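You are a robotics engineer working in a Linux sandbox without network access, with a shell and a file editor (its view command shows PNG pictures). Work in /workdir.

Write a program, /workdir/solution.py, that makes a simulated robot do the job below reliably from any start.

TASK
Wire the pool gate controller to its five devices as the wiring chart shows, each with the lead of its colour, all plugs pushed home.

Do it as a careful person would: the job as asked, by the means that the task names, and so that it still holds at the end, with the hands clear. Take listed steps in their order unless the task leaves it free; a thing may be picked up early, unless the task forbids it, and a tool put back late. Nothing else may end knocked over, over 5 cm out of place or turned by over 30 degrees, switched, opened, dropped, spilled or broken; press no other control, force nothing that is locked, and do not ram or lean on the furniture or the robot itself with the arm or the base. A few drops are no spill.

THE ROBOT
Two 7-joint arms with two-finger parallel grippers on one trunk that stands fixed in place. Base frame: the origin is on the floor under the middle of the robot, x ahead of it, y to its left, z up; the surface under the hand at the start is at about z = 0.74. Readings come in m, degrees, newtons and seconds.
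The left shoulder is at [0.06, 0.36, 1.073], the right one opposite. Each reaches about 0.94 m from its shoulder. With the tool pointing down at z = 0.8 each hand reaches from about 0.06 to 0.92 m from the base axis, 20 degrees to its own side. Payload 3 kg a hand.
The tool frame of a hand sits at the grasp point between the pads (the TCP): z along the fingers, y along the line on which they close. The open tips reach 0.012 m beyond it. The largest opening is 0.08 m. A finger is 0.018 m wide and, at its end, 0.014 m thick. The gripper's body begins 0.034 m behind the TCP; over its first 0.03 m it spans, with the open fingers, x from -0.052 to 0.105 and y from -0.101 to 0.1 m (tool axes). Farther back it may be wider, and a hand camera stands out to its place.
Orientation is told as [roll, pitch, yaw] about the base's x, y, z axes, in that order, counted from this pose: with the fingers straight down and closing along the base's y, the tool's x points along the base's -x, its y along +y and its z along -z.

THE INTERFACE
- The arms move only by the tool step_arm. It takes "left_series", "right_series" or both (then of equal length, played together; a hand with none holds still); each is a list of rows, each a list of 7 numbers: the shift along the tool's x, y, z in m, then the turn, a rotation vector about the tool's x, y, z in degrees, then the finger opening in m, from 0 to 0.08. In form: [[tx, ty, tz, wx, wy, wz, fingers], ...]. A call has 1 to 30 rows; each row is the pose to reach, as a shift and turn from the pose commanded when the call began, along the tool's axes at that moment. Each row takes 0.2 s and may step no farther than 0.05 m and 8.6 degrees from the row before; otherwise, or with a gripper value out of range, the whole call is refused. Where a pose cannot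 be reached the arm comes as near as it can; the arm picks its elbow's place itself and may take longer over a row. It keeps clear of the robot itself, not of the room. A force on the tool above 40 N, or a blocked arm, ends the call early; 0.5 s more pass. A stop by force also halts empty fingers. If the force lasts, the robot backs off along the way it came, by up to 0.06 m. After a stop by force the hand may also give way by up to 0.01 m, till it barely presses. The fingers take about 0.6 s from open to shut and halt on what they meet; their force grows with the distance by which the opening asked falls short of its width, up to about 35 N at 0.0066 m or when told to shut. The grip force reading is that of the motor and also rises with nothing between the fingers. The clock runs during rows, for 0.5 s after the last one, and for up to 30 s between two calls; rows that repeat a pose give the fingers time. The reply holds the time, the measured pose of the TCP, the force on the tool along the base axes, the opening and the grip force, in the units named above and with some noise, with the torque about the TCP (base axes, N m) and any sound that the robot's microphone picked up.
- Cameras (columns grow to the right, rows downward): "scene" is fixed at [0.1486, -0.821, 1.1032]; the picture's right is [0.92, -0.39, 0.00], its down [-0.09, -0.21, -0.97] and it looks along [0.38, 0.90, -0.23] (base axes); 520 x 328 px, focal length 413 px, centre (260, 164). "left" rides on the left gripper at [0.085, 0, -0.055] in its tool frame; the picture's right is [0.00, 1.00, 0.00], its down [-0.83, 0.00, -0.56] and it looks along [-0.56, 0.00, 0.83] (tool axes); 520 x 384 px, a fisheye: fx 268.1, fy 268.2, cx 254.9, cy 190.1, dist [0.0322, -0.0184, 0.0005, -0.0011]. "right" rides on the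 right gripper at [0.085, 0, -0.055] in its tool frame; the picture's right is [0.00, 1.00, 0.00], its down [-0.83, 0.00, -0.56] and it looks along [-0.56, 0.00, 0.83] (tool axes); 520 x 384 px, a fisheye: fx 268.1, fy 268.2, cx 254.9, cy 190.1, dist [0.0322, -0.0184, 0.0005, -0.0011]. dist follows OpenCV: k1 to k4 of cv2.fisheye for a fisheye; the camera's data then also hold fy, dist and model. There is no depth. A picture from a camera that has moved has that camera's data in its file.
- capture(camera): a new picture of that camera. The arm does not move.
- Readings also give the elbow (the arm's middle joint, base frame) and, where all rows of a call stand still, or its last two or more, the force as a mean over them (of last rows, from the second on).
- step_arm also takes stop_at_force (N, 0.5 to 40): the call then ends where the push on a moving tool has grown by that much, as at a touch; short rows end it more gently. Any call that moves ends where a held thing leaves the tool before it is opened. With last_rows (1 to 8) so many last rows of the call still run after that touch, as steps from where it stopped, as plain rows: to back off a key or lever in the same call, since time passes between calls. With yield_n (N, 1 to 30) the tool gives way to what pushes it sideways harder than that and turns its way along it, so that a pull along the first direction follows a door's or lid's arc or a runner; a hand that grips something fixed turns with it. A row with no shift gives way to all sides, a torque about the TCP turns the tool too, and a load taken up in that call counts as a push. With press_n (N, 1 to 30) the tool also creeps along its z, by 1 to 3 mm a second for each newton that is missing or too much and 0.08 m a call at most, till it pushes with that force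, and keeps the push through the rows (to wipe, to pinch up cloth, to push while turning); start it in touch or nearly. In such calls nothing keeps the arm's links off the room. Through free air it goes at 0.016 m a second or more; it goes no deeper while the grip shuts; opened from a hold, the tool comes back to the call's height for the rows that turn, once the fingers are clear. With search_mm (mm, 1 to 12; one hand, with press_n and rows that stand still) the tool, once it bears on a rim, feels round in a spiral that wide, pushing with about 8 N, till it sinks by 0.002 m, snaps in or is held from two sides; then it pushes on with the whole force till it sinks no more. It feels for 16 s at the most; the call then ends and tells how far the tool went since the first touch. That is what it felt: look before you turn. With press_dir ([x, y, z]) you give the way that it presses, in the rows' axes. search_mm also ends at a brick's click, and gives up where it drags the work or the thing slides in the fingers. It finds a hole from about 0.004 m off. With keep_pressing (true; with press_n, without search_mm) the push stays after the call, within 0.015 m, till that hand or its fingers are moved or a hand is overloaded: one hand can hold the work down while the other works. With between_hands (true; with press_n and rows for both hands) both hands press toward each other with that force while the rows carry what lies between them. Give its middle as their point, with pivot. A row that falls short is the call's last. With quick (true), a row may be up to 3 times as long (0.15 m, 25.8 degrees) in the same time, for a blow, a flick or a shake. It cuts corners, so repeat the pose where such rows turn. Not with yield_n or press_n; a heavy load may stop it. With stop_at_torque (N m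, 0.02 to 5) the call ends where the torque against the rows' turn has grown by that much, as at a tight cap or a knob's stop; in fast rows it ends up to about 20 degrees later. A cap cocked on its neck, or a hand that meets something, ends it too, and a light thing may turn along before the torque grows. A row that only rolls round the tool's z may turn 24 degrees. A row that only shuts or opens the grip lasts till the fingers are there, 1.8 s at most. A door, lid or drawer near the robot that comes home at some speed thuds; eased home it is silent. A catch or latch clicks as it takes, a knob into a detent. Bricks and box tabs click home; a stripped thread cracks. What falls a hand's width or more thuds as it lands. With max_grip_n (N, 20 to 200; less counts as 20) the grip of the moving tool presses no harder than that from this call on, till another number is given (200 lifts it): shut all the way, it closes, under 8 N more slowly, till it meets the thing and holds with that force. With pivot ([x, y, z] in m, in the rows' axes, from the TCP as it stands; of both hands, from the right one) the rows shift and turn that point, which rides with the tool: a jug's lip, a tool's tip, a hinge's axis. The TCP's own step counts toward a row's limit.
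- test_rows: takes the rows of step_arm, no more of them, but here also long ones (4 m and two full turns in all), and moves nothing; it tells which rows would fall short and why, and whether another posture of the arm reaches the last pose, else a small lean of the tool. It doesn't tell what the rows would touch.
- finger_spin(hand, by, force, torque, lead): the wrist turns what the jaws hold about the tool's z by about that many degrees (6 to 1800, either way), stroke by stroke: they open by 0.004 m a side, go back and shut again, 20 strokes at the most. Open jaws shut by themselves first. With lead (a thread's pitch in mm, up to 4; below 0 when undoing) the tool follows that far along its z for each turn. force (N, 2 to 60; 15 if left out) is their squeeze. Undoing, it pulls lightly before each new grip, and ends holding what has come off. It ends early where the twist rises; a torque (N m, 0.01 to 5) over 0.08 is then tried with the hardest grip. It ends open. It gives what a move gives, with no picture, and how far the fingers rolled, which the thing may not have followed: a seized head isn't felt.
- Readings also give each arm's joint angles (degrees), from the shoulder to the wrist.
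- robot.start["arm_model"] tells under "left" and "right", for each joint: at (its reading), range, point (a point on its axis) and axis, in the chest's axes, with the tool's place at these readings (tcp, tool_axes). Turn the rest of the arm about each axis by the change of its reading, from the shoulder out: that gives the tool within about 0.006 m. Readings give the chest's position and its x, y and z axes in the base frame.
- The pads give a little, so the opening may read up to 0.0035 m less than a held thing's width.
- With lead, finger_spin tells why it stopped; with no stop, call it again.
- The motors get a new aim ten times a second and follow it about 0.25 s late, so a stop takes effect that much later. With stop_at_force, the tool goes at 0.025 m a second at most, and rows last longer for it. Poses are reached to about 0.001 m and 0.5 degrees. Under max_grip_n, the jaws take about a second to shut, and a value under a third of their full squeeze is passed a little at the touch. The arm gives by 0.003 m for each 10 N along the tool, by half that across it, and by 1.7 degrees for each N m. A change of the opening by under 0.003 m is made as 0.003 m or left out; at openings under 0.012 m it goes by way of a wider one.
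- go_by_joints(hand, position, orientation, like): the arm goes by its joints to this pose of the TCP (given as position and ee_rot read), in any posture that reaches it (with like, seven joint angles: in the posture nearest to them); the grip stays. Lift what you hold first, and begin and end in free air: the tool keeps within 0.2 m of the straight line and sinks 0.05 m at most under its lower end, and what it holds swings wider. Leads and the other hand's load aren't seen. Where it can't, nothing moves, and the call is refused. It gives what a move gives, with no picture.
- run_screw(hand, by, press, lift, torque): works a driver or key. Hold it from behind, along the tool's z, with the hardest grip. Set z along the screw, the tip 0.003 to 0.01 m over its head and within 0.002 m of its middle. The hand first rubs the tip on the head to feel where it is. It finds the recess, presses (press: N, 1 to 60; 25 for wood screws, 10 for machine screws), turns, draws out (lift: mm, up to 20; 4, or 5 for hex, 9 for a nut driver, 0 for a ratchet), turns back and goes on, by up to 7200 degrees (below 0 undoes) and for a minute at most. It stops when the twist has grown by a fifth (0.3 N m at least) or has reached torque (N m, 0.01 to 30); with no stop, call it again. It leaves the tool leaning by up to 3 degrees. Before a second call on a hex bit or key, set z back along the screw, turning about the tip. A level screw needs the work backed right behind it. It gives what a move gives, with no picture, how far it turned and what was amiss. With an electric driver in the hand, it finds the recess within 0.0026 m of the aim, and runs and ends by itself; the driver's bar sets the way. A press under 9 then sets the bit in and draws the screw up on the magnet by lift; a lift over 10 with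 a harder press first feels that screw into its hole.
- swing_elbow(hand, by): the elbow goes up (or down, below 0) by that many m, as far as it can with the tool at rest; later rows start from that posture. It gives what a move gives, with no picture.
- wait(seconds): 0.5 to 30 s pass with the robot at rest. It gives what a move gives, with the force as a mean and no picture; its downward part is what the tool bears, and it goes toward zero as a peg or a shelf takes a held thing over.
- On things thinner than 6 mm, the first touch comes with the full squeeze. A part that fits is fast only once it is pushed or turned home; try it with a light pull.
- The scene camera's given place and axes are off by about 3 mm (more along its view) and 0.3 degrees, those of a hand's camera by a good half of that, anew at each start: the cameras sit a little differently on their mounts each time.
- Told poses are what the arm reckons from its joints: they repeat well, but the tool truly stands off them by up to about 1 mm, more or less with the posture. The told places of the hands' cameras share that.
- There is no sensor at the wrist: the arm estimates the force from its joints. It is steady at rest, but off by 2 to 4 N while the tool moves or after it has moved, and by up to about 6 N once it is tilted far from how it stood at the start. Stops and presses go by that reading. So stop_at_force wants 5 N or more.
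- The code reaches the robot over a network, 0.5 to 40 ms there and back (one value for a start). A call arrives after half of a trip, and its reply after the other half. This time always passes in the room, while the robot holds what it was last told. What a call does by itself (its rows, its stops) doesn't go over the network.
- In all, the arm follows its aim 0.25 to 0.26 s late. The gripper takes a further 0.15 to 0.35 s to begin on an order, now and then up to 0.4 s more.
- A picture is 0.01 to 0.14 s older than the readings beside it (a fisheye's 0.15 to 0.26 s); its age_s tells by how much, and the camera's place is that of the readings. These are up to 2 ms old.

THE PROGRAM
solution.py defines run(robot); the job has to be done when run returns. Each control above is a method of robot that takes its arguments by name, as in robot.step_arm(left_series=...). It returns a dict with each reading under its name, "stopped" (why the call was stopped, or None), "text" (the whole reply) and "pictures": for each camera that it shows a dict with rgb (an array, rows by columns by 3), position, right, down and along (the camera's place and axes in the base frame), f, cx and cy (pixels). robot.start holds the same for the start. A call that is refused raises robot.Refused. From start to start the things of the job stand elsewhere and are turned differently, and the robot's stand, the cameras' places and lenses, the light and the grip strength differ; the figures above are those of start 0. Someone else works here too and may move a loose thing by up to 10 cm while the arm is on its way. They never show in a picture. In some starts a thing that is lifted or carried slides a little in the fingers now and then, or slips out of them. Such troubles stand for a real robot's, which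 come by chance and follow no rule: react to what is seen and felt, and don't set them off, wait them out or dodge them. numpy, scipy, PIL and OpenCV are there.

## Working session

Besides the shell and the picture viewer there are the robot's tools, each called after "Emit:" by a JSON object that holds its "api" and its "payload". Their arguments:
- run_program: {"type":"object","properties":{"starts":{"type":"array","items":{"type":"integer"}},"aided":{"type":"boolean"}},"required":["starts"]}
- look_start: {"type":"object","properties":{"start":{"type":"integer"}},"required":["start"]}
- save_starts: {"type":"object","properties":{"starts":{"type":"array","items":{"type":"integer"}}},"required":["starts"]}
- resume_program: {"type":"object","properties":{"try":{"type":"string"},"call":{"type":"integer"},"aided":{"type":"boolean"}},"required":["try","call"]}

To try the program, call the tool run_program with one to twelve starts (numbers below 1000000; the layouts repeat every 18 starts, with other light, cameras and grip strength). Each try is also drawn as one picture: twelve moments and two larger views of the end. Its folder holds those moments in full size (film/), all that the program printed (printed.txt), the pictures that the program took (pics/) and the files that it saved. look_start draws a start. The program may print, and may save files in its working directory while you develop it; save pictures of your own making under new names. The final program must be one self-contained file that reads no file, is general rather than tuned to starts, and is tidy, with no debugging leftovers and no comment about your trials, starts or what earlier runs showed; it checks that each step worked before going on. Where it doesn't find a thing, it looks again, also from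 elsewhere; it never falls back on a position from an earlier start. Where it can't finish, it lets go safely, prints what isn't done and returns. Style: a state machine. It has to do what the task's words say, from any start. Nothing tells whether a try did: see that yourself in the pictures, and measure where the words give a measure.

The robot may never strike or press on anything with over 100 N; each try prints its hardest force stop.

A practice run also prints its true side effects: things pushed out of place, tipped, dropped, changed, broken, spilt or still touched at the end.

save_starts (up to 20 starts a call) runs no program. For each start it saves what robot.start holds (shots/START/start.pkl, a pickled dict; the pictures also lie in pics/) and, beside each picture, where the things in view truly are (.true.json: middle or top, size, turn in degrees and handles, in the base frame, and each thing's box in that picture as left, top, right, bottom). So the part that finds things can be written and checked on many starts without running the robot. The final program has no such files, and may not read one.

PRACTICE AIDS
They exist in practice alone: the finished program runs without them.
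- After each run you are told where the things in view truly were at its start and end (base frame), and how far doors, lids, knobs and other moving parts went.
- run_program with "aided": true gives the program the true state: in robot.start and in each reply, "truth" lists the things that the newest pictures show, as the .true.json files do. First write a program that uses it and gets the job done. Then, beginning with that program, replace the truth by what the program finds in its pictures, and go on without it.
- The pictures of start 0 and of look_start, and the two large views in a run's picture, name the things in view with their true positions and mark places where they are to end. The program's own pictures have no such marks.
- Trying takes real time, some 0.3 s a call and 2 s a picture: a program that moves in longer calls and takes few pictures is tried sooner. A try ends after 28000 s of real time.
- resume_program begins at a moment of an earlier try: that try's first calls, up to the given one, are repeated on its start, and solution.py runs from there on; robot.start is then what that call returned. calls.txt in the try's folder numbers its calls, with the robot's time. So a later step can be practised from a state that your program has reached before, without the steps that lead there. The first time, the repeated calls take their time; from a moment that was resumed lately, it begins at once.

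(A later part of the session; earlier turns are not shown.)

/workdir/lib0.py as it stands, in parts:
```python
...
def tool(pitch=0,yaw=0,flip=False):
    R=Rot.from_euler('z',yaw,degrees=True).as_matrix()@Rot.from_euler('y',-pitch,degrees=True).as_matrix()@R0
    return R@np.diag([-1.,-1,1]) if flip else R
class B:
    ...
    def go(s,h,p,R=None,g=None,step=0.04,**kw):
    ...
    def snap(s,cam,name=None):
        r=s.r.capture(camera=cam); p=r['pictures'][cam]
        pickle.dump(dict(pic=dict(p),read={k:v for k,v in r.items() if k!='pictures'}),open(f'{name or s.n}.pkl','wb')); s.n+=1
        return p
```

```bash
cd /workdir; ls runs/002_start0 runs/002_start0/pics; head -40 runs/002_start0/printed.txt | cut -c1-300; cat runs/002_start0/calls.txt | cut -c1-200; cat > mont.py <<'EOF'
import sys,pickle,numpy as np,cv2
def mont(ims,out,cols=3,sc=1.0):
    ims=[cv2.resize(i,None,fx=sc,fy=sc,interpolation=cv2.INTER_CUBIC) if sc!=1 else i for i in ims]
    h=max(i.shape[0] for i in ims); w=max(i.shape[1] for i in ims)
    rows=(len(ims)+cols-1)//cols
    M=np.zeros((h*rows,w*cols,3),np.uint8)
    for k,i in enumerate(ims): M[k//cols*h:k//cols*h+i.shape[0],k%cols*w:k%cols*w+i.shape[1]]=i
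    cv2.imwrite(out,M)
if __name__=='__main__':
    cols=int(sys.argv[1]); sc=float(sys.argv[2]); ims=[]
    for f in sys.argv[3:]:
        if f.endswith('pkl'): im=pickle.load(open(f,'rb'))['pic']['rgb'][:,:,::-1]
        else: im=cv2.imread(f)
        if im.shape[0]==384: im=im[::-1,::-1]
        im=im.copy(); cv2.putText(im,f.split('/')[-1],(3,14),0,0.45,(0,0,255),1); ims.append(im)
    mont(ims,'v/a.png',cols,sc)
EOF
python3 mont.py 2 1.6 runs/002_start0/{a1,a2,a3,b1}.pkl; cp v/a.png v/b.png;  python3 mont.py 2 1.6 runs/002_start0/{a5,b2,b3,s}.pkl
```

```text
runs/002_start0:
a0.pkl
a1.pkl
a2.pkl
a3.pkl
a4.pkl
a5.pkl
b0.pkl
b1.pkl
b2.pkl
b3.pkl
calls.txt
film
film.png
pics
printed.txt
s.pkl
solution.py

runs/002_start0/pics:
000_left.json
000_left.png
000_right.json
000_right.png
000_scene.json
000_scene.png
003_left.json
003_left.png
006_left.json
006_left.png
008_left.json
008_left.png
010_left.json
010_left.png
013_left.json
013_left.png
015_left.json
015_left.png
019_right.json
019_right.png
021_right.json
021_right.png
023_right.json
023_right.png
027_right.json
027_right.png
028_scene.json
028_scene.png
['Refused', 'start']
right go [ 0.45 -0.35  1.05] -> [0.4495, -0.3501, 1.0502] [0.2, -0.1, 0.0] None [5.6, -26.6, -4.1, 148.8, -2.0, 57.7, 3.0] [] 1.29
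clock: 1.7
left_position: [0.5339, 0.2591, 1.1013]
left_ee_rot: [-0.1, 0.0, 0.2]
left_force: [-1.0, -0.7, 0.7]
left_ft_torque: [0.06, -0.08, -0.1]
left_grip_width: 0.08
left_grip_force: 0.0
left_joint angles: [6.4, -12.2, 5.3, 127.6, 1.4, 64.5, 11.1]
left_elbow: [0.0731, 0.3511, 1.3991]
right_position: [0.4495, -0.3501, 1.0502]
right_ee_rot: [0.2, -0.1, 0.0]
right_force: [1.4, 2.7, -0.3]
right_ft_torque: [-0.32, 0.18, 0.13]
right_grip_width: 0.08
right_grip_force: 0.0
right_joint angles: [5.6, -26.6, -4.1, 148.8, -2.0, 57.7, 3.0]
right_elbow: [-0.007, -0.373, 1.3921]
right joints allow a turn about the tool's z of: [170.0, -260.0]
chest position: [0.0002, 0.0, 1.0729]
chest axes: [[1.0, 0.0, -0.0001], [0.0, 1.0, -0.0001], [0.0001, 0.0001, 1.0]]
dict_keys(['stopped', 'text', 'clock', 'left_position', 'left_ee_rot', 'left_force', 'left_ft_torque', 'left_grip_width', 'left_grip_force', 'left_joint angles', 'left_elbow', 'right_position', 'right_ee_rot', 'right_force', 'right_ft_torque', 'right_grip_width', 'right_grip_force', 'right_joint ang
left go [0.5  0.1  0.95] -> [0.5003, 0.1006, 0.9503] [-0.1, 0.0, 0.2] None [14.5, 3.7, 16.0, 133.8, -1.4, 42.7, 31.7] [] 1.39
clock: 4.2
left_position: [0.5003, 0.1006, 0.9503]
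left_ee_rot: [-0.1, 0.0, 0.2]
left_force: [-0.8, -0.6, -1.2]
left_ft_torque: [0.09, -0.18, 0.01]
left_grip_width: 0.08
left_grip_force: 0.1
left_joint angles: [14.5, 3.7, 16.0, 133.8, -1.4, 42.7, 31.7]
left_elbow: [0.151, 0.313, 1.383]
right_position: [0.4497, -0.3501, 1.0501]
right_ee_rot: [0.0, 0.0, 0.0]
right_force: [1.7, 1.6, -0.4]
right_ft_torque: [-0.27, 0.21, 0.11]
right_grip_width: 0.08
right_grip_force: 0.0
right_joint angles: [5.6, -26.5, -4.0, 148.7, -2.0, 57.8, 3.2]
1 1.7 s step_arm
2 4.2 s step_arm
3 4.2 s capture
4 5.7 s step_arm
5 5.7 s capture
6 6.8 s step_arm
7 6.8 s capture
8 9.4 s step_arm
9 9.5 s capture
10 12.1 s step_arm
11 12.1 s capture
12 13.6 s step_arm
13 13.6 s capture
14 16.7 s step_arm
15 18.4 s step_arm
16 18.4 s capture
17 19.9 s step_arm
18 19.9 s capture
19 21.4 s step_arm
20 21.4 s capture
21 22.9 s step_arm
22 26.0 s step_arm
23 26.0 s capture
24 26.0 s capture
```

View /workdir/v/b.png

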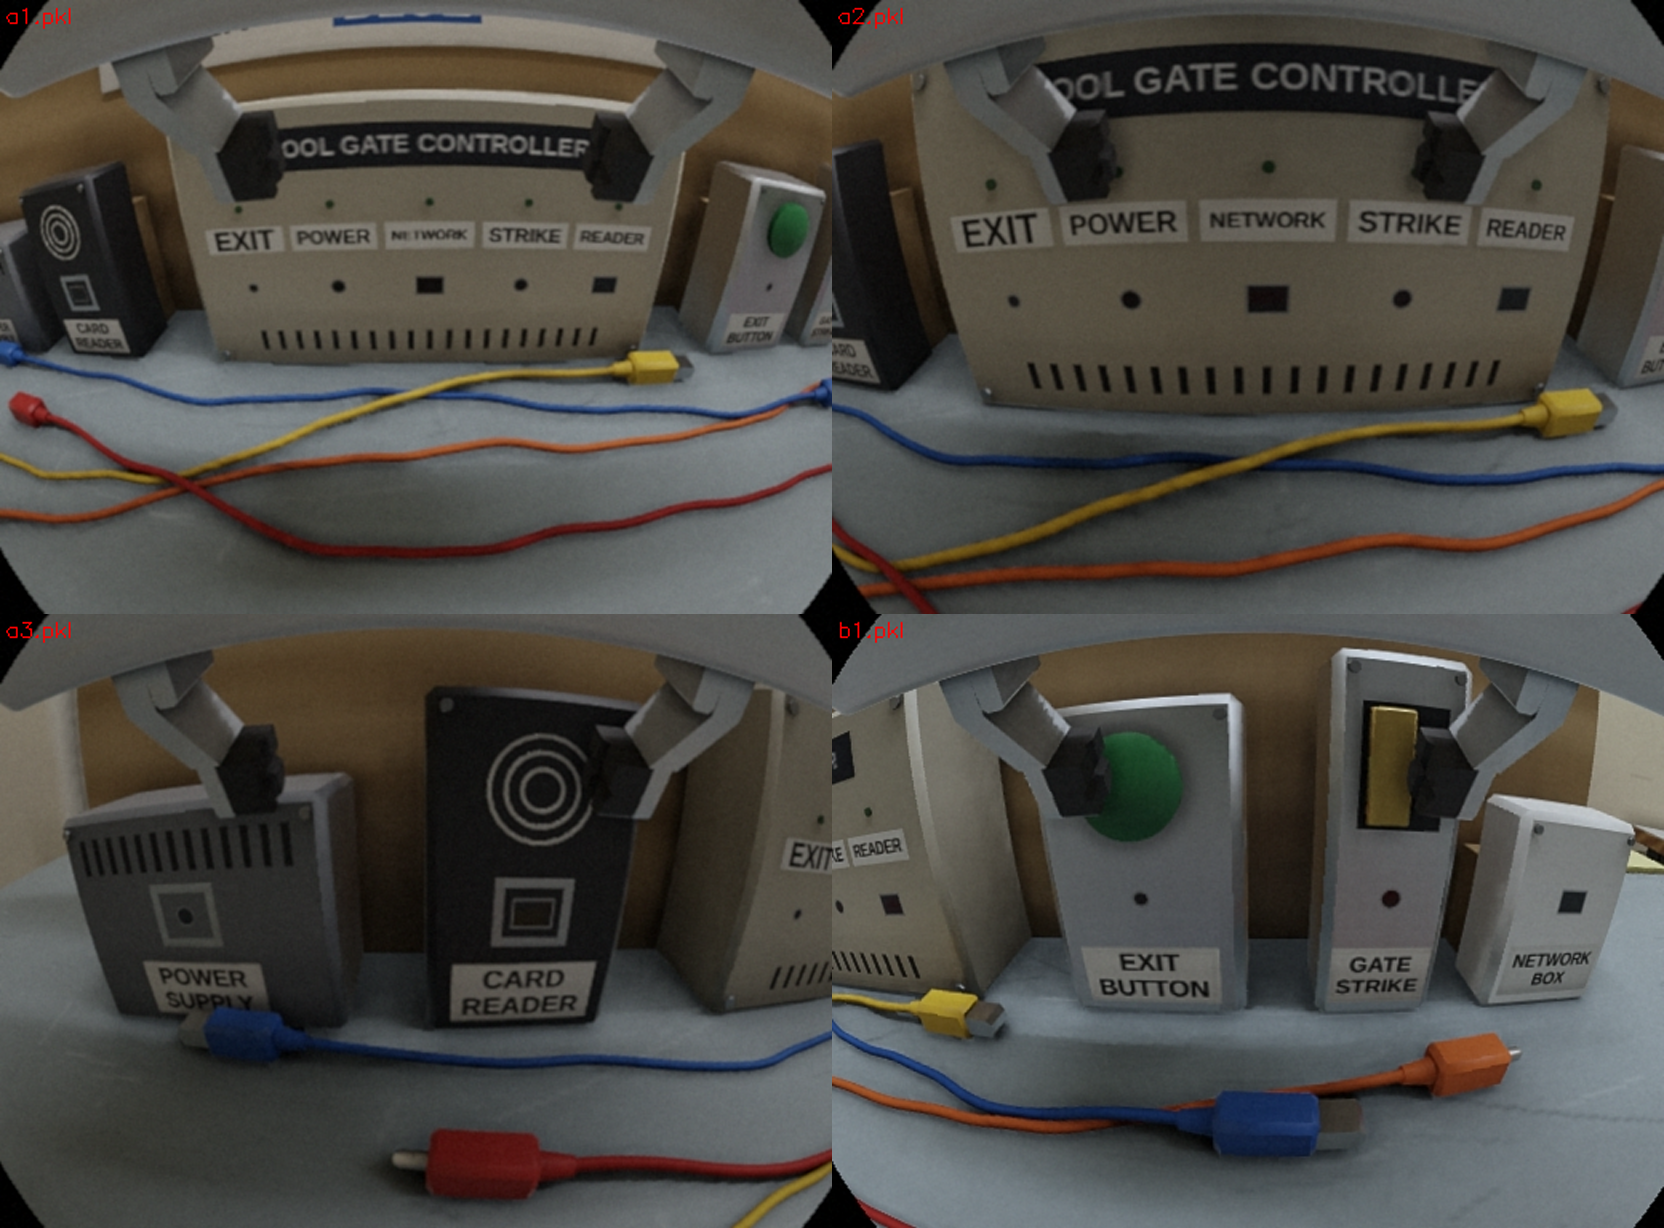

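View /workdir/v/a.png

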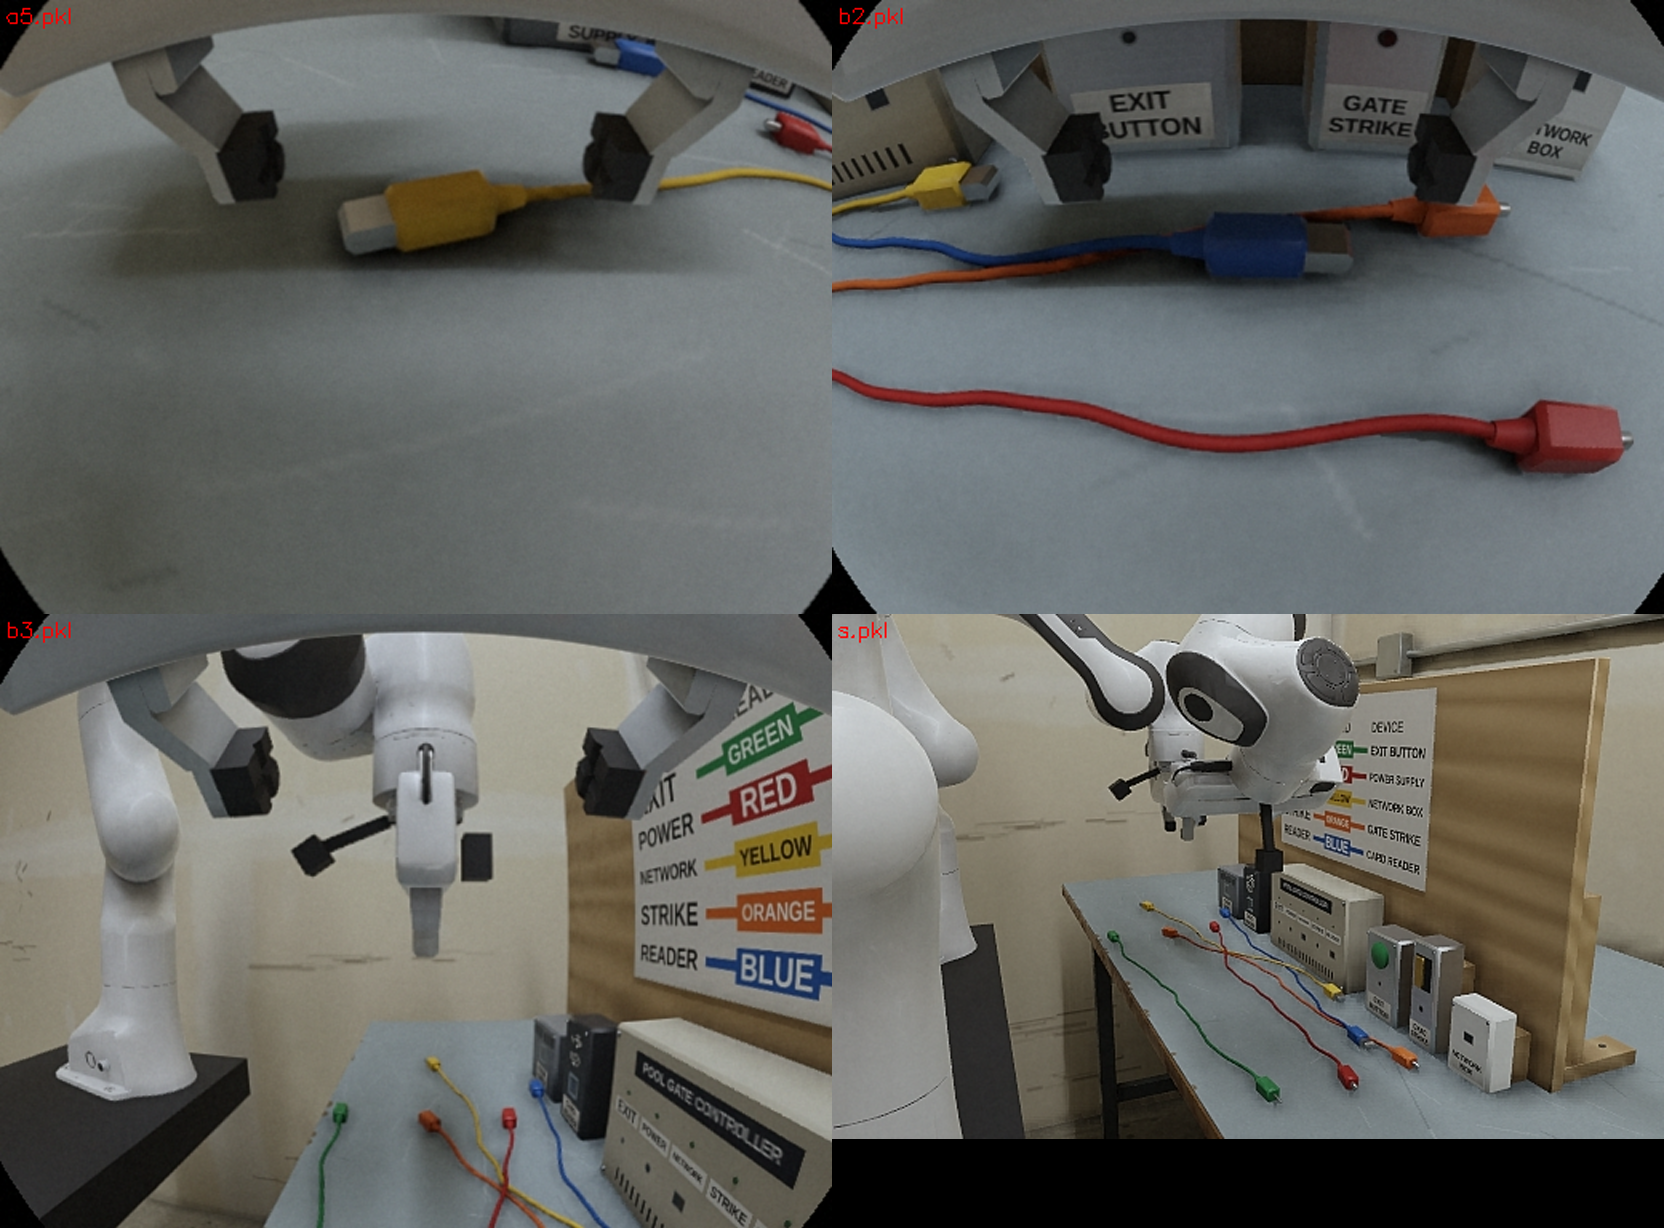

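```bash
cd /workdir; cat > geo.py <<'EOF'
import numpy as np, cv2, pickle
class Cam:
    def __init__(s,p):
        s.rgb=p['rgb']; s.p=np.array(p['position'],float); s.R=np.array([p['right'],p['down'],p['along']],float)
        s.f=np.array([p['f'],p.get('fy',p['f'])]); s.c=np.array([p['cx'],p['cy']]); s.k=np.array(p['dist']) if 'dist' in p else None
    def proj(s,P):
        q=(np.asarray(P,float)-s.p)@s.R.T
        if s.k is None: return q[...,:2]/q[...,2:]*s.f+s.c
        r=np.hypot(q[...,0],q[...,1]); t=np.arctan2(r,q[...,2]); t2=t*t
        td=t*(1+t2*(s.k[0]+t2*(s.k[1]+t2*(s.k[2]+t2*s.k[3]))))
        return q[...,:2]*(td/np.maximum(r,1e-9))[...,None]*s.f+s.c
    def ray(s,uv):
        m=(np.asarray(uv,float)-s.c)/s.f
        if s.k is None: d=np.concatenate([m,np.ones_like(m[...,:1])],-1); d/=np.linalg.norm(d,axis=-1,keepdims=True); return d@s.R
        td=np.linalg.norm(m,axis=-1); t=td.copy()
        for _ in range(8):
            t2=t*t; t=td/(1+t2*(s.k[0]+t2*(s.k[1]+t2*(s.k[2]+t2*s.k[3]))))
        d=np.concatenate([m*(np.sin(t)/np.maximum(td,1e-9))[...,None],np.cos(t)[...,None]],-1)
        return d@s.R
    def hit(s,uv,o,n):
        d=s.ray(uv); return s.p+d*(((np.array(o)-s.p)@n)/(d@np.array(n,float)))[...,None]
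    def rect(s,o,u,v,nu,nv):
        P=np.array(o)+np.arange(nu)[None,:,None]*np.array(u)+np.arange(nv)[:,None,None]*np.array(v)
        m=s.proj(P).astype(np.float32)
        return cv2.remap(s.rgb,m[...,0],m[...,1],cv2.INTER_CUBIC)
def load(f): return Cam(pickle.load(open(f,'rb'))['pic'])
def tri(cs,uvs):
    A=np.zeros((3,3)); b=np.zeros(3)
    for c,uv in zip(cs,uvs):
        d=c.ray(uv); M=np.eye(3)-np.outer(d,d); A+=M; b+=M@c.p
    return np.linalg.solve(A,b)
def grid(im,x0,dx,y0,dy,step):
    im=im.copy(); h,w=im.shape[:2]
    for k in range(-300,300):
        v=k*step; c=int(round((v-x0)/dx)); r=int(round((v-y0)/dy))
        if 0<=c<w: cv2.line(im,(c,0),(c,8),(0,255,255),1); cv2.putText(im,f'{v*1000:.0f}',(c-8,20),0,0.35,(0,255,255)); im[::6,c]=(0,255,255)
        if 0<=r<h: cv2.line(im,(0,r),(8,r),(0,255,255),1); cv2.putText(im,f'{v*1000:.0f}',(10,r+4),0,0.35,(0,255,255)); im[r,::6]=(0,255,255)
    return im
EOF
python3 -c "
from geo import *
D='runs/002_start0/'
a1,a2,a3,b1,b2,b3=[load(D+n+'.pkl') for n in 'a1 a2 a3 b1 b2 b3'.split()]
def px(x,y): return [519-((x%832)+.5)/1.6+.5,383-((y%614)+.5)/1.6+.5]
for p,q in [((253,287),(1013,301)),((338,286),(1131,299)),((429,285),(1268,299)),((521,284),(1402,299)),((604,285),(1514,299))]:
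    print(tri([a1,a2],[px(*p),px(*q)]).round(4))
print(tri([a1,b1],[px(768,287),px(1141,899)]).round(4))
print(tri([a1,a3],[px(79,294),px(532,912)]).round(4))
print(tri([b2,b1],[px(1387,38),px(1391,899)]).round(4))
im=b3.rect([0.32,0.2,1.1],[0.0003,0,0],[0,0,-0.0003],800,600)[:,:,::-1]
im=grid(im,0.32-0.4506,0.0003,1.1-0.9495,-0.0003,0.01)
cv2.imwrite('v/a.png',im)
"
```

```text
[0.6038 0.1359 0.7877]
[0.6006 0.0902 0.7894]
[0.5776 0.0472 0.8007]
[0.5989 0.0032 0.7907]
[ 0.5997 -0.0404  0.7903]
[ 0.6057 -0.1627  0.79  ]
[0.6057 0.2618 0.7865]
[ 0.6575 -0.263   0.7703]
```

View /workdir/v/a.png

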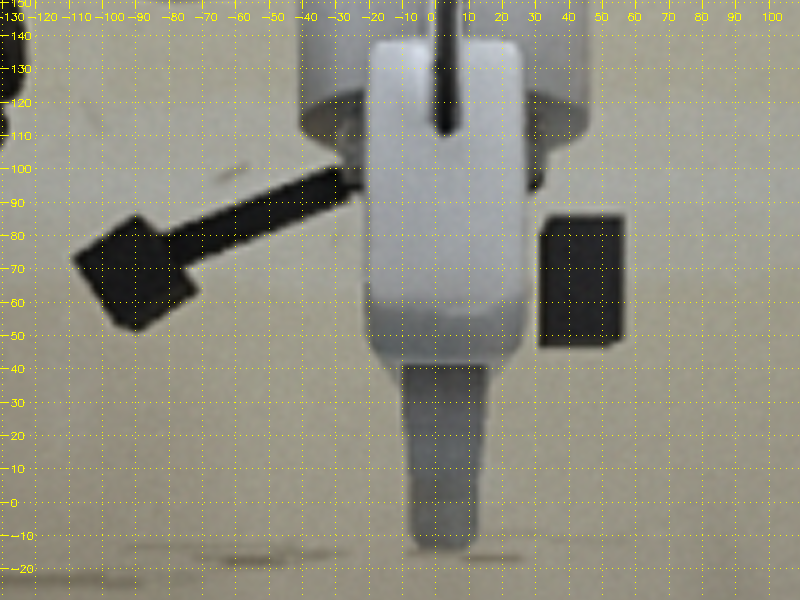

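```bash
cd /workdir; cat lib0.py > solution.py; cat >> solution.py <<'EOF'
def run(robot):
    b=B(robot)
    print({c:float(p['rgb'].mean()) for c,p in robot.start['pictures'].items()})
    for k in range(3):
        print(k,[float(b.snap(c,f'w{k}{c}')['rgb'].mean()) for c in ('left','right','scene')])
        robot.wait(seconds=1.0)
    b.go('right',[0.45,-0.35,1.05],tool(0,0))
    k=0
    for y in (0.4,0.3,0.2,0.1,0.0,-0.1):
        b.go('left',[0.5,y,0.92],tool(20,0)); b.snap('left',f'l{k}'); k+=1
    for y in (-0.1,0.0,0.1,0.2,0.3,0.4):
        b.go('left',[0.55,y,0.85],tool(25,0)); b.snap('left',f'l{k}'); k+=1
    b.go('left',[0.45,0.4,1.05],tool(0,0))
    k=0
    for y in (-0.4,-0.3,-0.2,-0.1,0.0,0.1):
        b.go('right',[0.5,y,0.92],tool(20,0)); b.snap('right',f'r{k}'); k+=1
    for y in (0.1,0.0,-0.1,-0.2,-0.3,-0.4):
        b.go('right',[0.55,y,0.85],tool(25,0)); b.snap('right',f'r{k}'); k+=1
EOF
```

```text
(no output)
```

Emit:
{"api": "run_program", "payload": {"starts": [0,8]}}

```text
start 0: the program ran to its end; ended at 41 s after 62 calls; force stops 0; side effects: none; picture: runs/003_start0/film.png
truly, at the start (base frame, m): blue gate lead middle [0.571, 0.082, 0.743]; blue plug middle [0.593, 0.368, 0.747], turned -5.0 degrees; blue plug middle [0.548, -0.204, 0.748], turned 178.0 degrees; red gate lead middle [0.504, 0.004, 0.744]; red plug middle [0.542, 0.286, 0.747], turned -7.0 degrees; red plug middle [0.486, -0.281, 0.747], turned 170.0 degrees; green gate lead middle [0.377, 0.016, 0.743]; green plug middle [0.356, 0.304, 0.747], turned 4.0 degrees; green plug middle [0.399, -0.271, 0.747], turned -176.0 degrees; orange gate lead middle [0.53, 0.013, 0.743]; orange plug middle [0.455, 0.285, 0.747], turned 24.0 degrees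; orange plug middle [0.567, -0.269, 0.747], turned -174.0 degrees; yellow gate lead middle [0.529, 0.202, 0.744]; yellow plug middle [0.464, 0.479, 0.747], turned 16.0 degrees; yellow plug middle [0.587, -0.074, 0.747], turned 178.0 degrees
truly, at the end (base frame, m): blue gate lead middle [0.571, 0.082, 0.743]; blue plug middle [0.593, 0.368, 0.747], turned -5.0 degrees; blue plug middle [0.548, -0.204, 0.748], turned 178.0 degrees; red gate lead middle [0.504, 0.004, 0.744]; red plug middle [0.542, 0.286, 0.747], turned -7.0 degrees; red plug middle [0.486, -0.281, 0.747], turned 170.0 degrees; green gate lead middle [0.377, 0.016, 0.743]; green plug middle [0.356, 0.304, 0.747], turned 4.0 degrees; green plug middle [0.399, -0.271, 0.747], turned -176.0 degrees; orange gate lead middle [0.53, 0.013, 0.743]; orange plug middle [0.455, 0.285, 0.747], turned 24.0 degrees; orange plug middle [0.567, -0.269, 0.747], turned -174.0 degrees; yellow gate lead middle [0.529, 0.202, 0.744]; yellow plug middle [0.464, 0.479, 0.747], turned 16.0 degrees; yellow plug middle [0.587, -0.074, 0.747], turned 178.0 degrees; notepad middle [0.95, -0.56, 0.744], turned -84.0 degrees
.43
left go [ 0.55 -0.1   0.85] -> [0.5493, -0.1007, 0.85] [0.0, -24.8, -0.2] None [25.6, 36.0, 20.0, 107.5, -59.4, 32.0, 89.9] [] 0.42
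left go [0.55 0.   0.85] -> [0.5499, 0.0005, 0.8498] [-0.3, -25.4, 0.3] None [18.3, 27.2, 16.7, 121.8, -66.4, 22.4, 92.6] [] 0.43
left go [0.55 0.1  0.85] -> [0.5505, 0.0998, 0.8499] [-0.1, -24.8, 0.1] None [12.0, 20.9, 11.4, 131.8, -72.2, 13.6, 91.0] [] 0.46
left go [0.55 0.2  0.85] -> [0.5505, 0.1997, 0.8506] [0.3, -25.2, -0.3] None [6.4, 17.2, 3.8, 137.4, -83.6, 5.5, 92.0] [] 0.47
left go [0.55 0.3  0.85] -> [0.5491, 0.3007, 0.8505] [-0.1, -25.0, -0.2] None [-1.1, 16.6, -3.1, 138.1, -96.8, -2.8, 93.3] [] 0.51
left go [0.55 0.4  0.85] -> [0.5503, 0.3992, 0.8498] [-0.1, -24.9, 0.2] None [-13.9, 18.9, -3.5, 134.3, -108.8, -8.7, 93.9] [] 0.66
left go [0.45 0.4  1.05] -> [0.4514, 0.3998, 1.0501] [0.2, 0.1, 0.2] None [-123.8, 46.7, 124.5, 145.3, -39.5, 70.9, 26.7] [] 1.84
right go [ 0.5  -0.4   0.92] -> [0.5, -0.3999, 0.9206] [0.3, -20.1, -0.1] None [8.4, -6.3, -13.4, 160.5, 5.4, 5.7, -10.3] [] 0.76
right go [ 0.5  -0.3   0.92] -> [0.4994, -0.3007, 0.919] [-0.4, -19.9, 0.0] None [-0.3, -5.6, 5.9, 159.6, -16.3, 6.4, 21.7] [] 0.47
right go [ 0.5  -0.2   0.92] -> [0.4994, -0.2001, 0.9202] [0.0, -20.1, 0.2] None [0.2, -2.3, 17.1, 153.9, -29.5, 10.4, 45.4] [] 0.75
right go [ 0.5  -0.1   0.92] -> [0.5003, -0.1004, 0.9203] [-0.1, -19.6, 0.1] None [6.1, 4.4, 22.8, 143.7, -37.2, 18.4, 62.6] [] 0.47
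right go [0.5  0.   0.92] -> [0.5001, 0.0006, 0.9196] [0.1, -20.2, -0.3] None [14.8, 13.4, 24.6, 131.0, -42.8, 26.8, 75.3] [] 0.5
right go [0.5  0.1  0.92] -> [0.4999, 0.0994, 0.92] [0.0, -20.0, 0.2] None [23.6, 23.8, 25.4, 115.6, -43.8, 36.2, 80.2] [] 0.5
right go [0.55 0.1  0.85] -> [0.5489, 0.1006, 0.8502] [0.0, -24.9, 0.0] None [28.7, 35.2, 16.5, 107.9, -57.0, 30.6, 89.1] [] 0.43
right go [0.55 0.   0.85] -> [0.5511, 0.0006, 0.8502] [0.1, -24.9, -0.1] None [22.9, 26.8, 12.0, 121.8, -62.1, 21.0, 89.6] [] 0.72
right go [ 0.55 -0.1   0.85] -> [0.5498, -0.1004, 0.8508] [0.3, -25.2, 0.0] None [17.9, 20.4, 5.3, 132.2, -71.1, 11.6, 90.8] [] 0.43
right go [ 0.55 -0.2   0.85] -> [0.5501, -0.1995, 0.8502] [-0.3, -25.1, 0.3] None [12.5, 17.2, -2.3, 137.6, -81.9, 3.9, 91.2] [] 0.44
right go [ 0.55 -0.3   0.85] -> [0.5492, -0.3008, 0.8497] [0.1, -24.8, -0.2] None [5.2, 16.9, -9.3, 138.1, -95.7, -4.1, 93.7] [] 0.47
right go [ 0.55 -0.4   0.85] -> [0.5508, -0.3985, 0.8506] [-0.1, -25.3, 0.1] None [-15.8, 18.9, -1.3, 133.8, -111.4, -8.1, 96.2] [] 0.49

start 8: the program crashed; ended at 5 s after 13 calls; force stops 0; side effects: none; picture: runs/003_start8/film.png
truly, at the start (base frame, m): blue gate lead middle [0.556, 0.0, 0.743]; blue plug middle [0.556, 0.288, 0.747], turned 0.0 degrees; blue plug middle [0.556, -0.287, 0.747], turned -180.0 degrees; red gate lead middle [0.637, -0.174, 0.743]; red plug middle [0.658, 0.111, 0.747], turned 0.0 degrees; red plug middle [0.616, -0.459, 0.747], turned 176.0 degrees; green gate lead middle [0.48, -0.044, 0.743]; green plug middle [0.485, 0.244, 0.747], turned -1.0 degrees; green plug middle [0.476, -0.332, 0.747], turned 179.0 degrees; orange gate lead middle [0.623, 0.034, 0.743]; orange plug middle [0.598,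 0.319, 0.747], turned 5.0 degrees; orange plug middle [0.652, -0.25, 0.748], turned -171.0 degrees; yellow gate lead middle [0.647, 0.103, 0.744]; yellow plug middle [0.633, 0.389, 0.747], turned 1.0 degrees; yellow plug middle [0.611, -0.163, 0.747], turned 140.0 degrees
truly, at the end (base frame, m): blue gate lead middle [0.556, 0.0, 0.743]; blue plug middle [0.556, 0.288, 0.747], turned 0.0 degrees; blue plug middle [0.556, -0.287, 0.747], turned -180.0 degrees; red gate lead middle [0.637, -0.174, 0.743]; red plug middle [0.658, 0.111, 0.747], turned 0.0 degrees; red plug middle [0.616, -0.459, 0.747], turned 176.0 degrees; green gate lead middle [0.48, -0.044, 0.743]; green plug middle [0.485, 0.244, 0.747], turned -1.0 degrees; green plug middle [0.476, -0.332, 0.747], turned 179.0 degrees; orange gate lead middle [0.623, 0.034, 0.743]; orange plug middle [0.598, 0.319, 0.747], turned 5.0 degrees; orange plug middle [0.652, -0.25, 0.748], turned -171.0 degrees; yellow gate lead middle [0.647, 0.103, 0.744]; yellow plug middle [0.633, 0.389, 0.747], turned 1.0 degrees; yellow plug middle [0.611, -0.163, 0.747], turned 140.0 degrees
{'scene': 0.5123671044402752, 'right': 0.5060864049145299, 'left': 0.2138137686965812}
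0 [0.2146350827991453, 0.5077457264957265, 0.5145970137585991]
1 [0.2160106169871795, 0.5063167735042735, 0.5163774233896186]
2 [0.2145599626068376, 0.5113848824786325, 0.5156973108192621]
Traceback (most recent call last):
  File "solution.py", line 35, in run
    b.go('right',[0.45,-0.35,1.05],tool(0,0))
    ~~~~^^^^^^^^^^^^^^^^^^^^^^^^^^^^^^^^^^^^^
  File "solution.py", line 21, in go
    s.last=s.r.step_arm(**{h+'_series':rows[:30]},**kw)
           ~~~~~~~~~~~~^^^^^^^^^^^^^^^^^^^^^^^^^^^^^^^^
Refused: 0.0802 is not a number from 0 to 0.08
```

View /workdir/runs/003_start8/film.png

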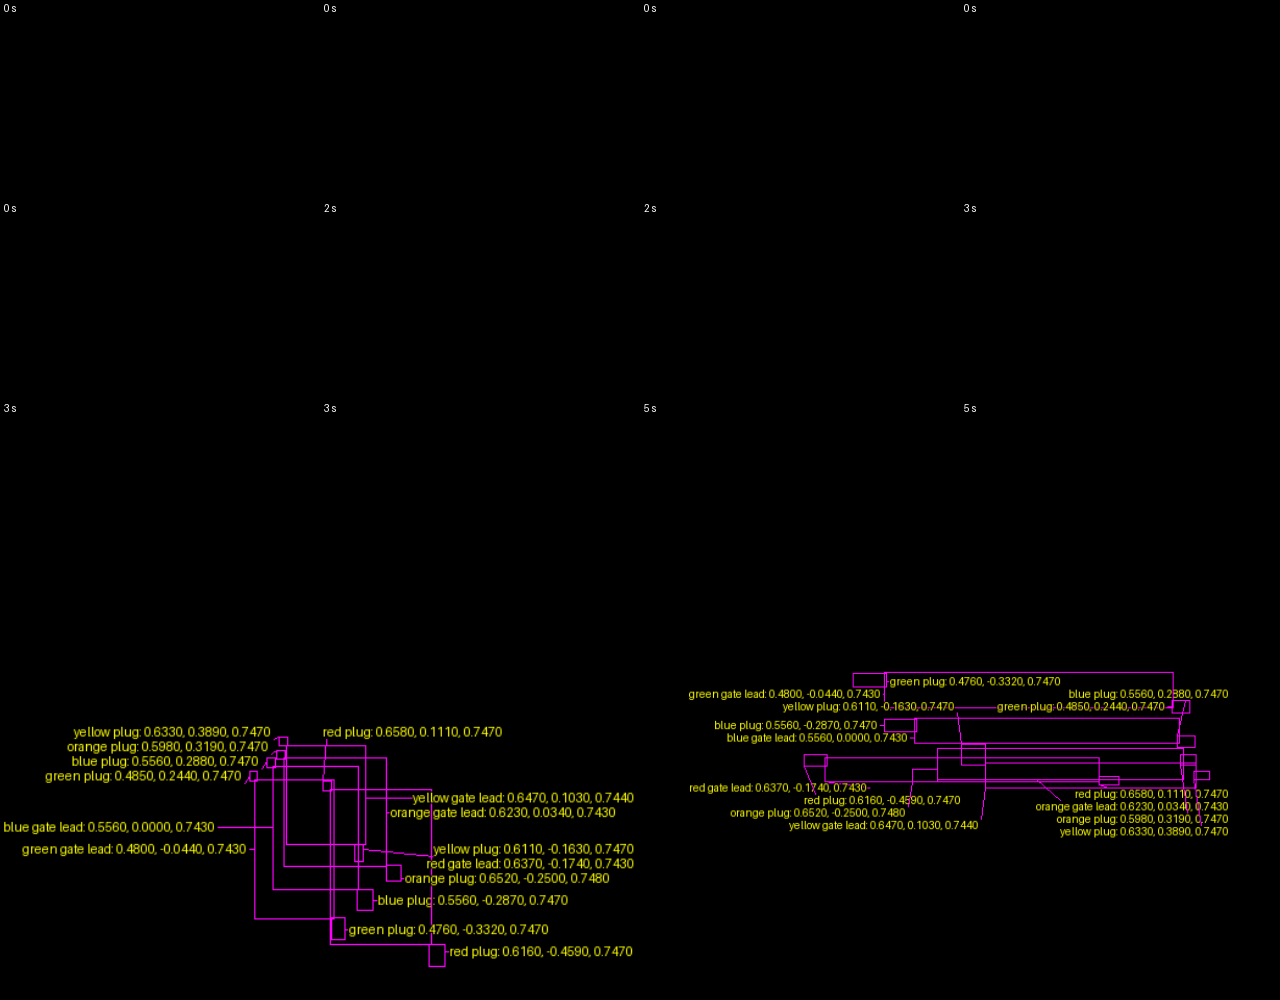

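Emit:
{"api": "look_start", "payload": {"start": 26}}

```text
clock: 0.0
left_position: [0.4762, 0.2021, 1.1252]
left_ee_rot: [0.0, 0.0, 0.0]
left_force: [0.0, 0.0, 0.0]
left_ft_torque: [0.0, 0.0, 0.0]
left_grip_width: 0.0799
left_grip_force: 0.1
left_joint angles: [11.7, -20.1, 8.2, 131.7, 3.0, 68.3, 18.3]
left_elbow: [0.0261, 0.3549, 1.3977]
right_position: [0.5775, -0.2371, 1.0877]
right_ee_rot: [-0.1, 0.0, 0.0]
right_force: [0.0, 0.0, 0.0]
right_ft_torque: [0.0, 0.0, 0.0]
right_grip_width: 0.0799
right_grip_force: 0.1
right_joint angles: [8.4, -3.4, 4.9, 120.1, 0.3, 63.3, 13.1]
right_elbow: [0.1221, -0.344, 1.3928]
chest position: [0.0001, 0.0, 1.0729]
chest axes: [[1.0, 0.0004, 0.0], [-0.0004, 1.0, 0.0], [0.0, 0.0, 1.0]]
pictures: runs/004_start26/pics/000_scene.png, runs/004_start26/pics/000_right.png, runs/004_start26/pics/000_left.png
```

Emit:
{"api": "save_starts", "payload": {"starts": [26,44,62,18,19,20,21,22,23,24,25,27,28,29,30,31,32,33,34,35]}}

```text
shots/26: start.pkl, pics/000_scene.true.json, pics/000_right.true.json, pics/000_left.true.json
shots/44: start.pkl, pics/000_scene.true.json, pics/000_right.true.json, pics/000_left.true.json
shots/62: start.pkl, pics/000_scene.true.json, pics/000_right.true.json, pics/000_left.true.json
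shots/18: start.pkl, pics/000_scene.true.json, pics/000_right.true.json, pics/000_left.true.json
shots/19: start.pkl, pics/000_scene.true.json, pics/000_right.true.json, pics/000_left.true.json
shots/20: start.pkl, pics/000_scene.true.json, pics/000_right.true.json, pics/000_left.true.json
shots/21: start.pkl, pics/000_scene.true.json, pics/000_right.true.json, pics/000_left.true.json
shots/22: start.pkl, pics/000_scene.true.json, pics/000_right.true.json, pics/000_left.true.json
shots/23: start.pkl, pics/000_scene.true.json, pics/000_right.true.json, pics/000_left.true.json
shots/24: start.pkl, pics/000_scene.true.json, pics/000_right.true.json, pics/000_left.true.json
shots/25: start.pkl, pics/000_scene.true.json, pics/000_right.true.json, pics/000_left.true.json
shots/27: start.pkl, pics/000_scene.true.json, pics/000_right.true.json, pics/000_left.true.json
shots/28: start.pkl, pics/000_scene.true.json, pics/000_right.true.json, pics/000_left.true.json
shots/29: start.pkl, pics/000_scene.true.json, pics/000_right.true.json, pics/000_left.true.json
shots/30: start.pkl, pics/000_scene.true.json, pics/000_right.true.json, pics/000_left.true.json
shots/31: start.pkl, pics/000_scene.true.json, pics/000_right.true.json, pics/000_left.true.json
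shots/32: start.pkl, pics/000_scene.true.json, pics/000_right.true.json, pics/000_left.true.json
shots/33: start.pkl, pics/000_scene.true.json, pics/000_right.true.json, pics/000_left.true.json
shots/34: start.pkl, pics/000_scene.true.json, pics/000_right.true.json, pics/000_left.true.json
shots/35: start.pkl, pics/000_scene.true.json, pics/000_right.true.json, pics/000_left.true.json
```

```bash
cd /workdir; python3 -c "
import pickle, numpy as np, glob, json
for i in list(range(36))+[44,62]:
    s=pickle.load(open(f'shots/{i}/start.pkl','rb'))
    th={}
    for c in ['scene','left','right']:
        for t in json.load(open(f'shots/{i}/pics/000_{c}.true.json'))['things']:
            th[(t['name'],tuple(t['centre']))]=t
    print(i,[round(float(p['rgb'].mean()),1) for p in s['pictures'].values()],[int(p['rgb'].max()) for p in s['pictures'].values()], [k[1] for k in sorted(th) if k[0]=='blue plug'], s['pictures']['left']['dist'],s['pictures']['left']['cx'], {k[0] for k in th if 'plug' not in k[0] and 'lead' not in k[0]})
"; python3 mont.py 4 1 runs/003_start0/l{0,1,2,3,4,5}.pkl runs/003_start0/r{0,1,2,3,4,5}.pkl
```

```text
0 [112.7, 107.7, 95.5] [255, 212, 174] [(0.548, -0.204, 0.748), (0.593, 0.368, 0.747)] [ 0.0322 -0.0184  0.0005 -0.0011] 254.9 set()
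1 [88.8, 110.6, 110.3] [191, 202, 201] [(0.603, 0.333, 0.747), (0.608, -0.237, 0.747)] [ 0.0322 -0.0184  0.0005 -0.0011] 254.9 set()
2 [113.3, 122.2, 99.0] [244, 237, 209] [(0.679, 0.33, 0.747), (0.682, -0.245, 0.747)] [ 0.0322 -0.0184  0.0005 -0.0011] 254.9 set()
3 [124.1, 109.5, 112.3] [252, 189, 221] [(0.716, 0.318, 0.747), (0.717, -0.252, 0.747)] [ 0.0322 -0.0184  0.0005 -0.0011] 254.9 set()
4 [109.8, 98.2, 101.6] [228, 181, 178] [(0.602, 0.436, 0.747), (0.661, -0.136, 0.747)] [ 0.0322 -0.0184  0.0005 -0.0011] 254.9 set()
5 [112.7, 101.2, 89.0] [228, 207, 176] [(0.456, 0.393, 0.747), (0.46, -0.182, 0.747)] [ 0.0322 -0.0184  0.0005 -0.0011] 254.9 set()
6 [125.7, 119.7, 106.4] [222, 248, 217] [(0.566, -0.018, 0.747), (0.577, 0.552, 0.747)] [ 0.0322 -0.0184  0.0005 -0.0011] 254.9 set()
7 [116.7, 112.8, 117.8] [226, 202, 228] [(0.559, -0.074, 0.747), (0.64, 0.496, 0.747)] [ 0.0322 -0.0184  0.0005 -0.0011] 254.9 set()
8 [0.5, 0.5, 0.2] [6, 6, 3] [(0.556, -0.287, 0.747), (0.556, 0.288, 0.747)] [ 0.0322 -0.0184  0.0005 -0.0011] 254.9 set()
9 [121.5, 118.0, 111.9] [234, 211, 202] [(0.586, 0.31, 0.747), (0.639, -0.262, 0.747)] [ 0.0322 -0.0184  0.0005 -0.0011] 254.9 set()
10 [117.5, 105.3, 125.2] [246, 207, 248] [(0.481, -0.14, 0.747), (0.503, 0.433, 0.747)] [ 0.0322 -0.0184  0.0005 -0.0011] 254.9 set()
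11 [120.2, 122.6, 118.3] [255, 217, 221] [(0.751, 0.463, 0.747), (0.758, -0.112, 0.747)] [ 0.0322 -0.0184  0.0005 -0.0011] 254.9 set()
12 [106.4, 120.1, 99.9] [253, 226, 215] [(0.507, -0.271, 0.747), (0.507, 0.304, 0.747)] [ 0.0322 -0.0184  0.0005 -0.0011] 254.9 set()
13 [98.7, 111.9, 109.4] [220, 236, 201] [(0.634, 0.351, 0.747), (0.664, -0.221, 0.747)] [ 0.0322 -0.0184  0.0005 -0.0011] 254.9 set()
14 [148.4, 144.3, 125.5] [255, 255, 255] [(0.53, 0.429, 0.747), (0.584, -0.143, 0.747)] [ 0.0322 -0.0184  0.0005 -0.0011] 254.9 set()
15 [98.2, 97.0, 98.3] [191, 206, 190] [(0.575, -0.174, 0.747), (0.638, 0.397, 0.748)] [ 0.0322 -0.0184  0.0005 -0.0011] 254.9 set()
16 [125.9, 146.0, 151.8] [255, 252, 224] [(0.617, 0.45, 0.747), (0.706, -0.117, 0.747)] [ 0.0322 -0.0184  0.0005 -0.0011] 254.9 set()
17 [134.2, 135.1, 112.4] [255, 255, 253] [(0.493, 0.323, 0.747), (0.505, -0.237, 0.747)] [ 0.0322 -0.0184  0.0005 -0.0011] 254.9 set()
18 [127.9, 118.2, 125.0] [237, 243, 207] [(0.548, -0.203, 0.748), (0.593, 0.368, 0.747)] [ 0.0322 -0.0184  0.0005 -0.0011] 254.9 set()
19 [100.9, 89.7, 116.6] [211, 167, 255] [(0.602, 0.333, 0.747), (0.608, -0.237, 0.747)] [ 0.0322 -0.0184  0.0005 -0.0011] 254.9 set()
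20 [111.8, 121.6, 95.8] [255, 217, 204] [(0.679, 0.33, 0.747), (0.682, -0.245, 0.747)] [ 0.0322 -0.0184  0.0005 -0.0011] 254.9 set()
21 [106.0, 110.2, 98.8] [255, 209, 174] [(0.716, 0.318, 0.747), (0.717, -0.252, 0.747)] [ 0.0322 -0.0184  0.0005 -0.0011] 254.9 set()
22 [131.8, 106.8, 116.1] [255, 232, 255] [(0.602, 0.436, 0.747), (0.661, -0.136, 0.747)] [ 0.0322 -0.0184  0.0005 -0.0011] 254.9 set()
23 [114.7, 125.3, 111.0] [218, 219, 232] [(0.456, 0.393, 0.747), (0.46, -0.182, 0.747)] [ 0.0322 -0.0184  0.0005 -0.0011] 254.9 set()
24 [123.8, 109.0, 109.5] [255, 206, 255] [(0.566, -0.018, 0.747), (0.577, 0.552, 0.747)] [ 0.0322 -0.0184  0.0005 -0.0011] 254.9 set()
25 [123.1, 122.0, 109.5] [255, 213, 180] [(0.559, -0.074, 0.747), (0.64, 0.496, 0.747)] [ 0.0322 -0.0184  0.0005 -0.0011] 254.9 set()
26 [105.5, 123.2, 100.2] [205, 214, 196] [(0.556, -0.287, 0.747), (0.556, 0.288, 0.747)] [ 0.0322 -0.0184  0.0005 -0.0011] 254.9 set()
27 [129.0, 113.0, 105.7] [255, 196, 201] [(0.586, 0.31, 0.747), (0.639, -0.262, 0.747)] [ 0.0322 -0.0184  0.0005 -0.0011] 254.9 set()
28 [118.4, 102.2, 105.1] [218, 210, 205] [(0.481, -0.14, 0.747), (0.503, 0.433, 0.747)] [ 0.0322 -0.0184  0.0005 -0.0011] 254.9 set()
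29 [101.8, 102.4, 96.0] [215, 196, 176] [(0.751, 0.463, 0.747), (0.758, -0.112, 0.747)] [ 0.0322 -0.0184  0.0005 -0.0011] 254.9 set()
30 [128.7, 130.3, 138.4] [243, 235, 255] [(0.507, -0.271, 0.747), (0.507, 0.304, 0.747)] [ 0.0322 -0.0184  0.0005 -0.0011] 254.9 set()
31 [120.1, 117.2, 123.0] [242, 215, 254] [(0.634, 0.351, 0.747), (0.664, -0.221, 0.747)] [ 0.0322 -0.0184  0.0005 -0.0011] 254.9 set()
32 [121.9, 108.9, 109.4] [234, 214, 192] [(0.53, 0.429, 0.747), (0.584, -0.143, 0.747)] [ 0.0322 -0.0184  0.0005 -0.0011] 254.9 set()
33 [114.3, 120.6, 113.9] [255, 224, 226] [(0.575, -0.174, 0.747), (0.638, 0.397, 0.748)] [ 0.0322 -0.0184  0.0005 -0.0011] 254.9 set()
34 [144.1, 103.3, 116.1] [255, 172, 202] [(0.617, 0.45, 0.747), (0.706, -0.117, 0.747)] [ 0.0322 -0.0184  0.0005 -0.0011] 254.9 set()
35 [119.6, 125.8, 119.7] [244, 224, 255] [(0.493, 0.323, 0.747), (0.505, -0.237, 0.747)] [ 0.0322 -0.0184  0.0005 -0.0011] 254.9 set()
44 [115.2, 106.3, 109.3] [255, 194, 204] [(0.556, -0.287, 0.747), (0.556, 0.288, 0.747)] [ 0.0322 -0.0184  0.0005 -0.0011] 254.9 set()
62 [136.5, 130.9, 108.2] [255, 237, 208] [(0.556, -0.287, 0.747), (0.556, 0.288, 0.747)] [ 0.0322 -0.0184  0.0005 -0.0011] 254.9 set()
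```

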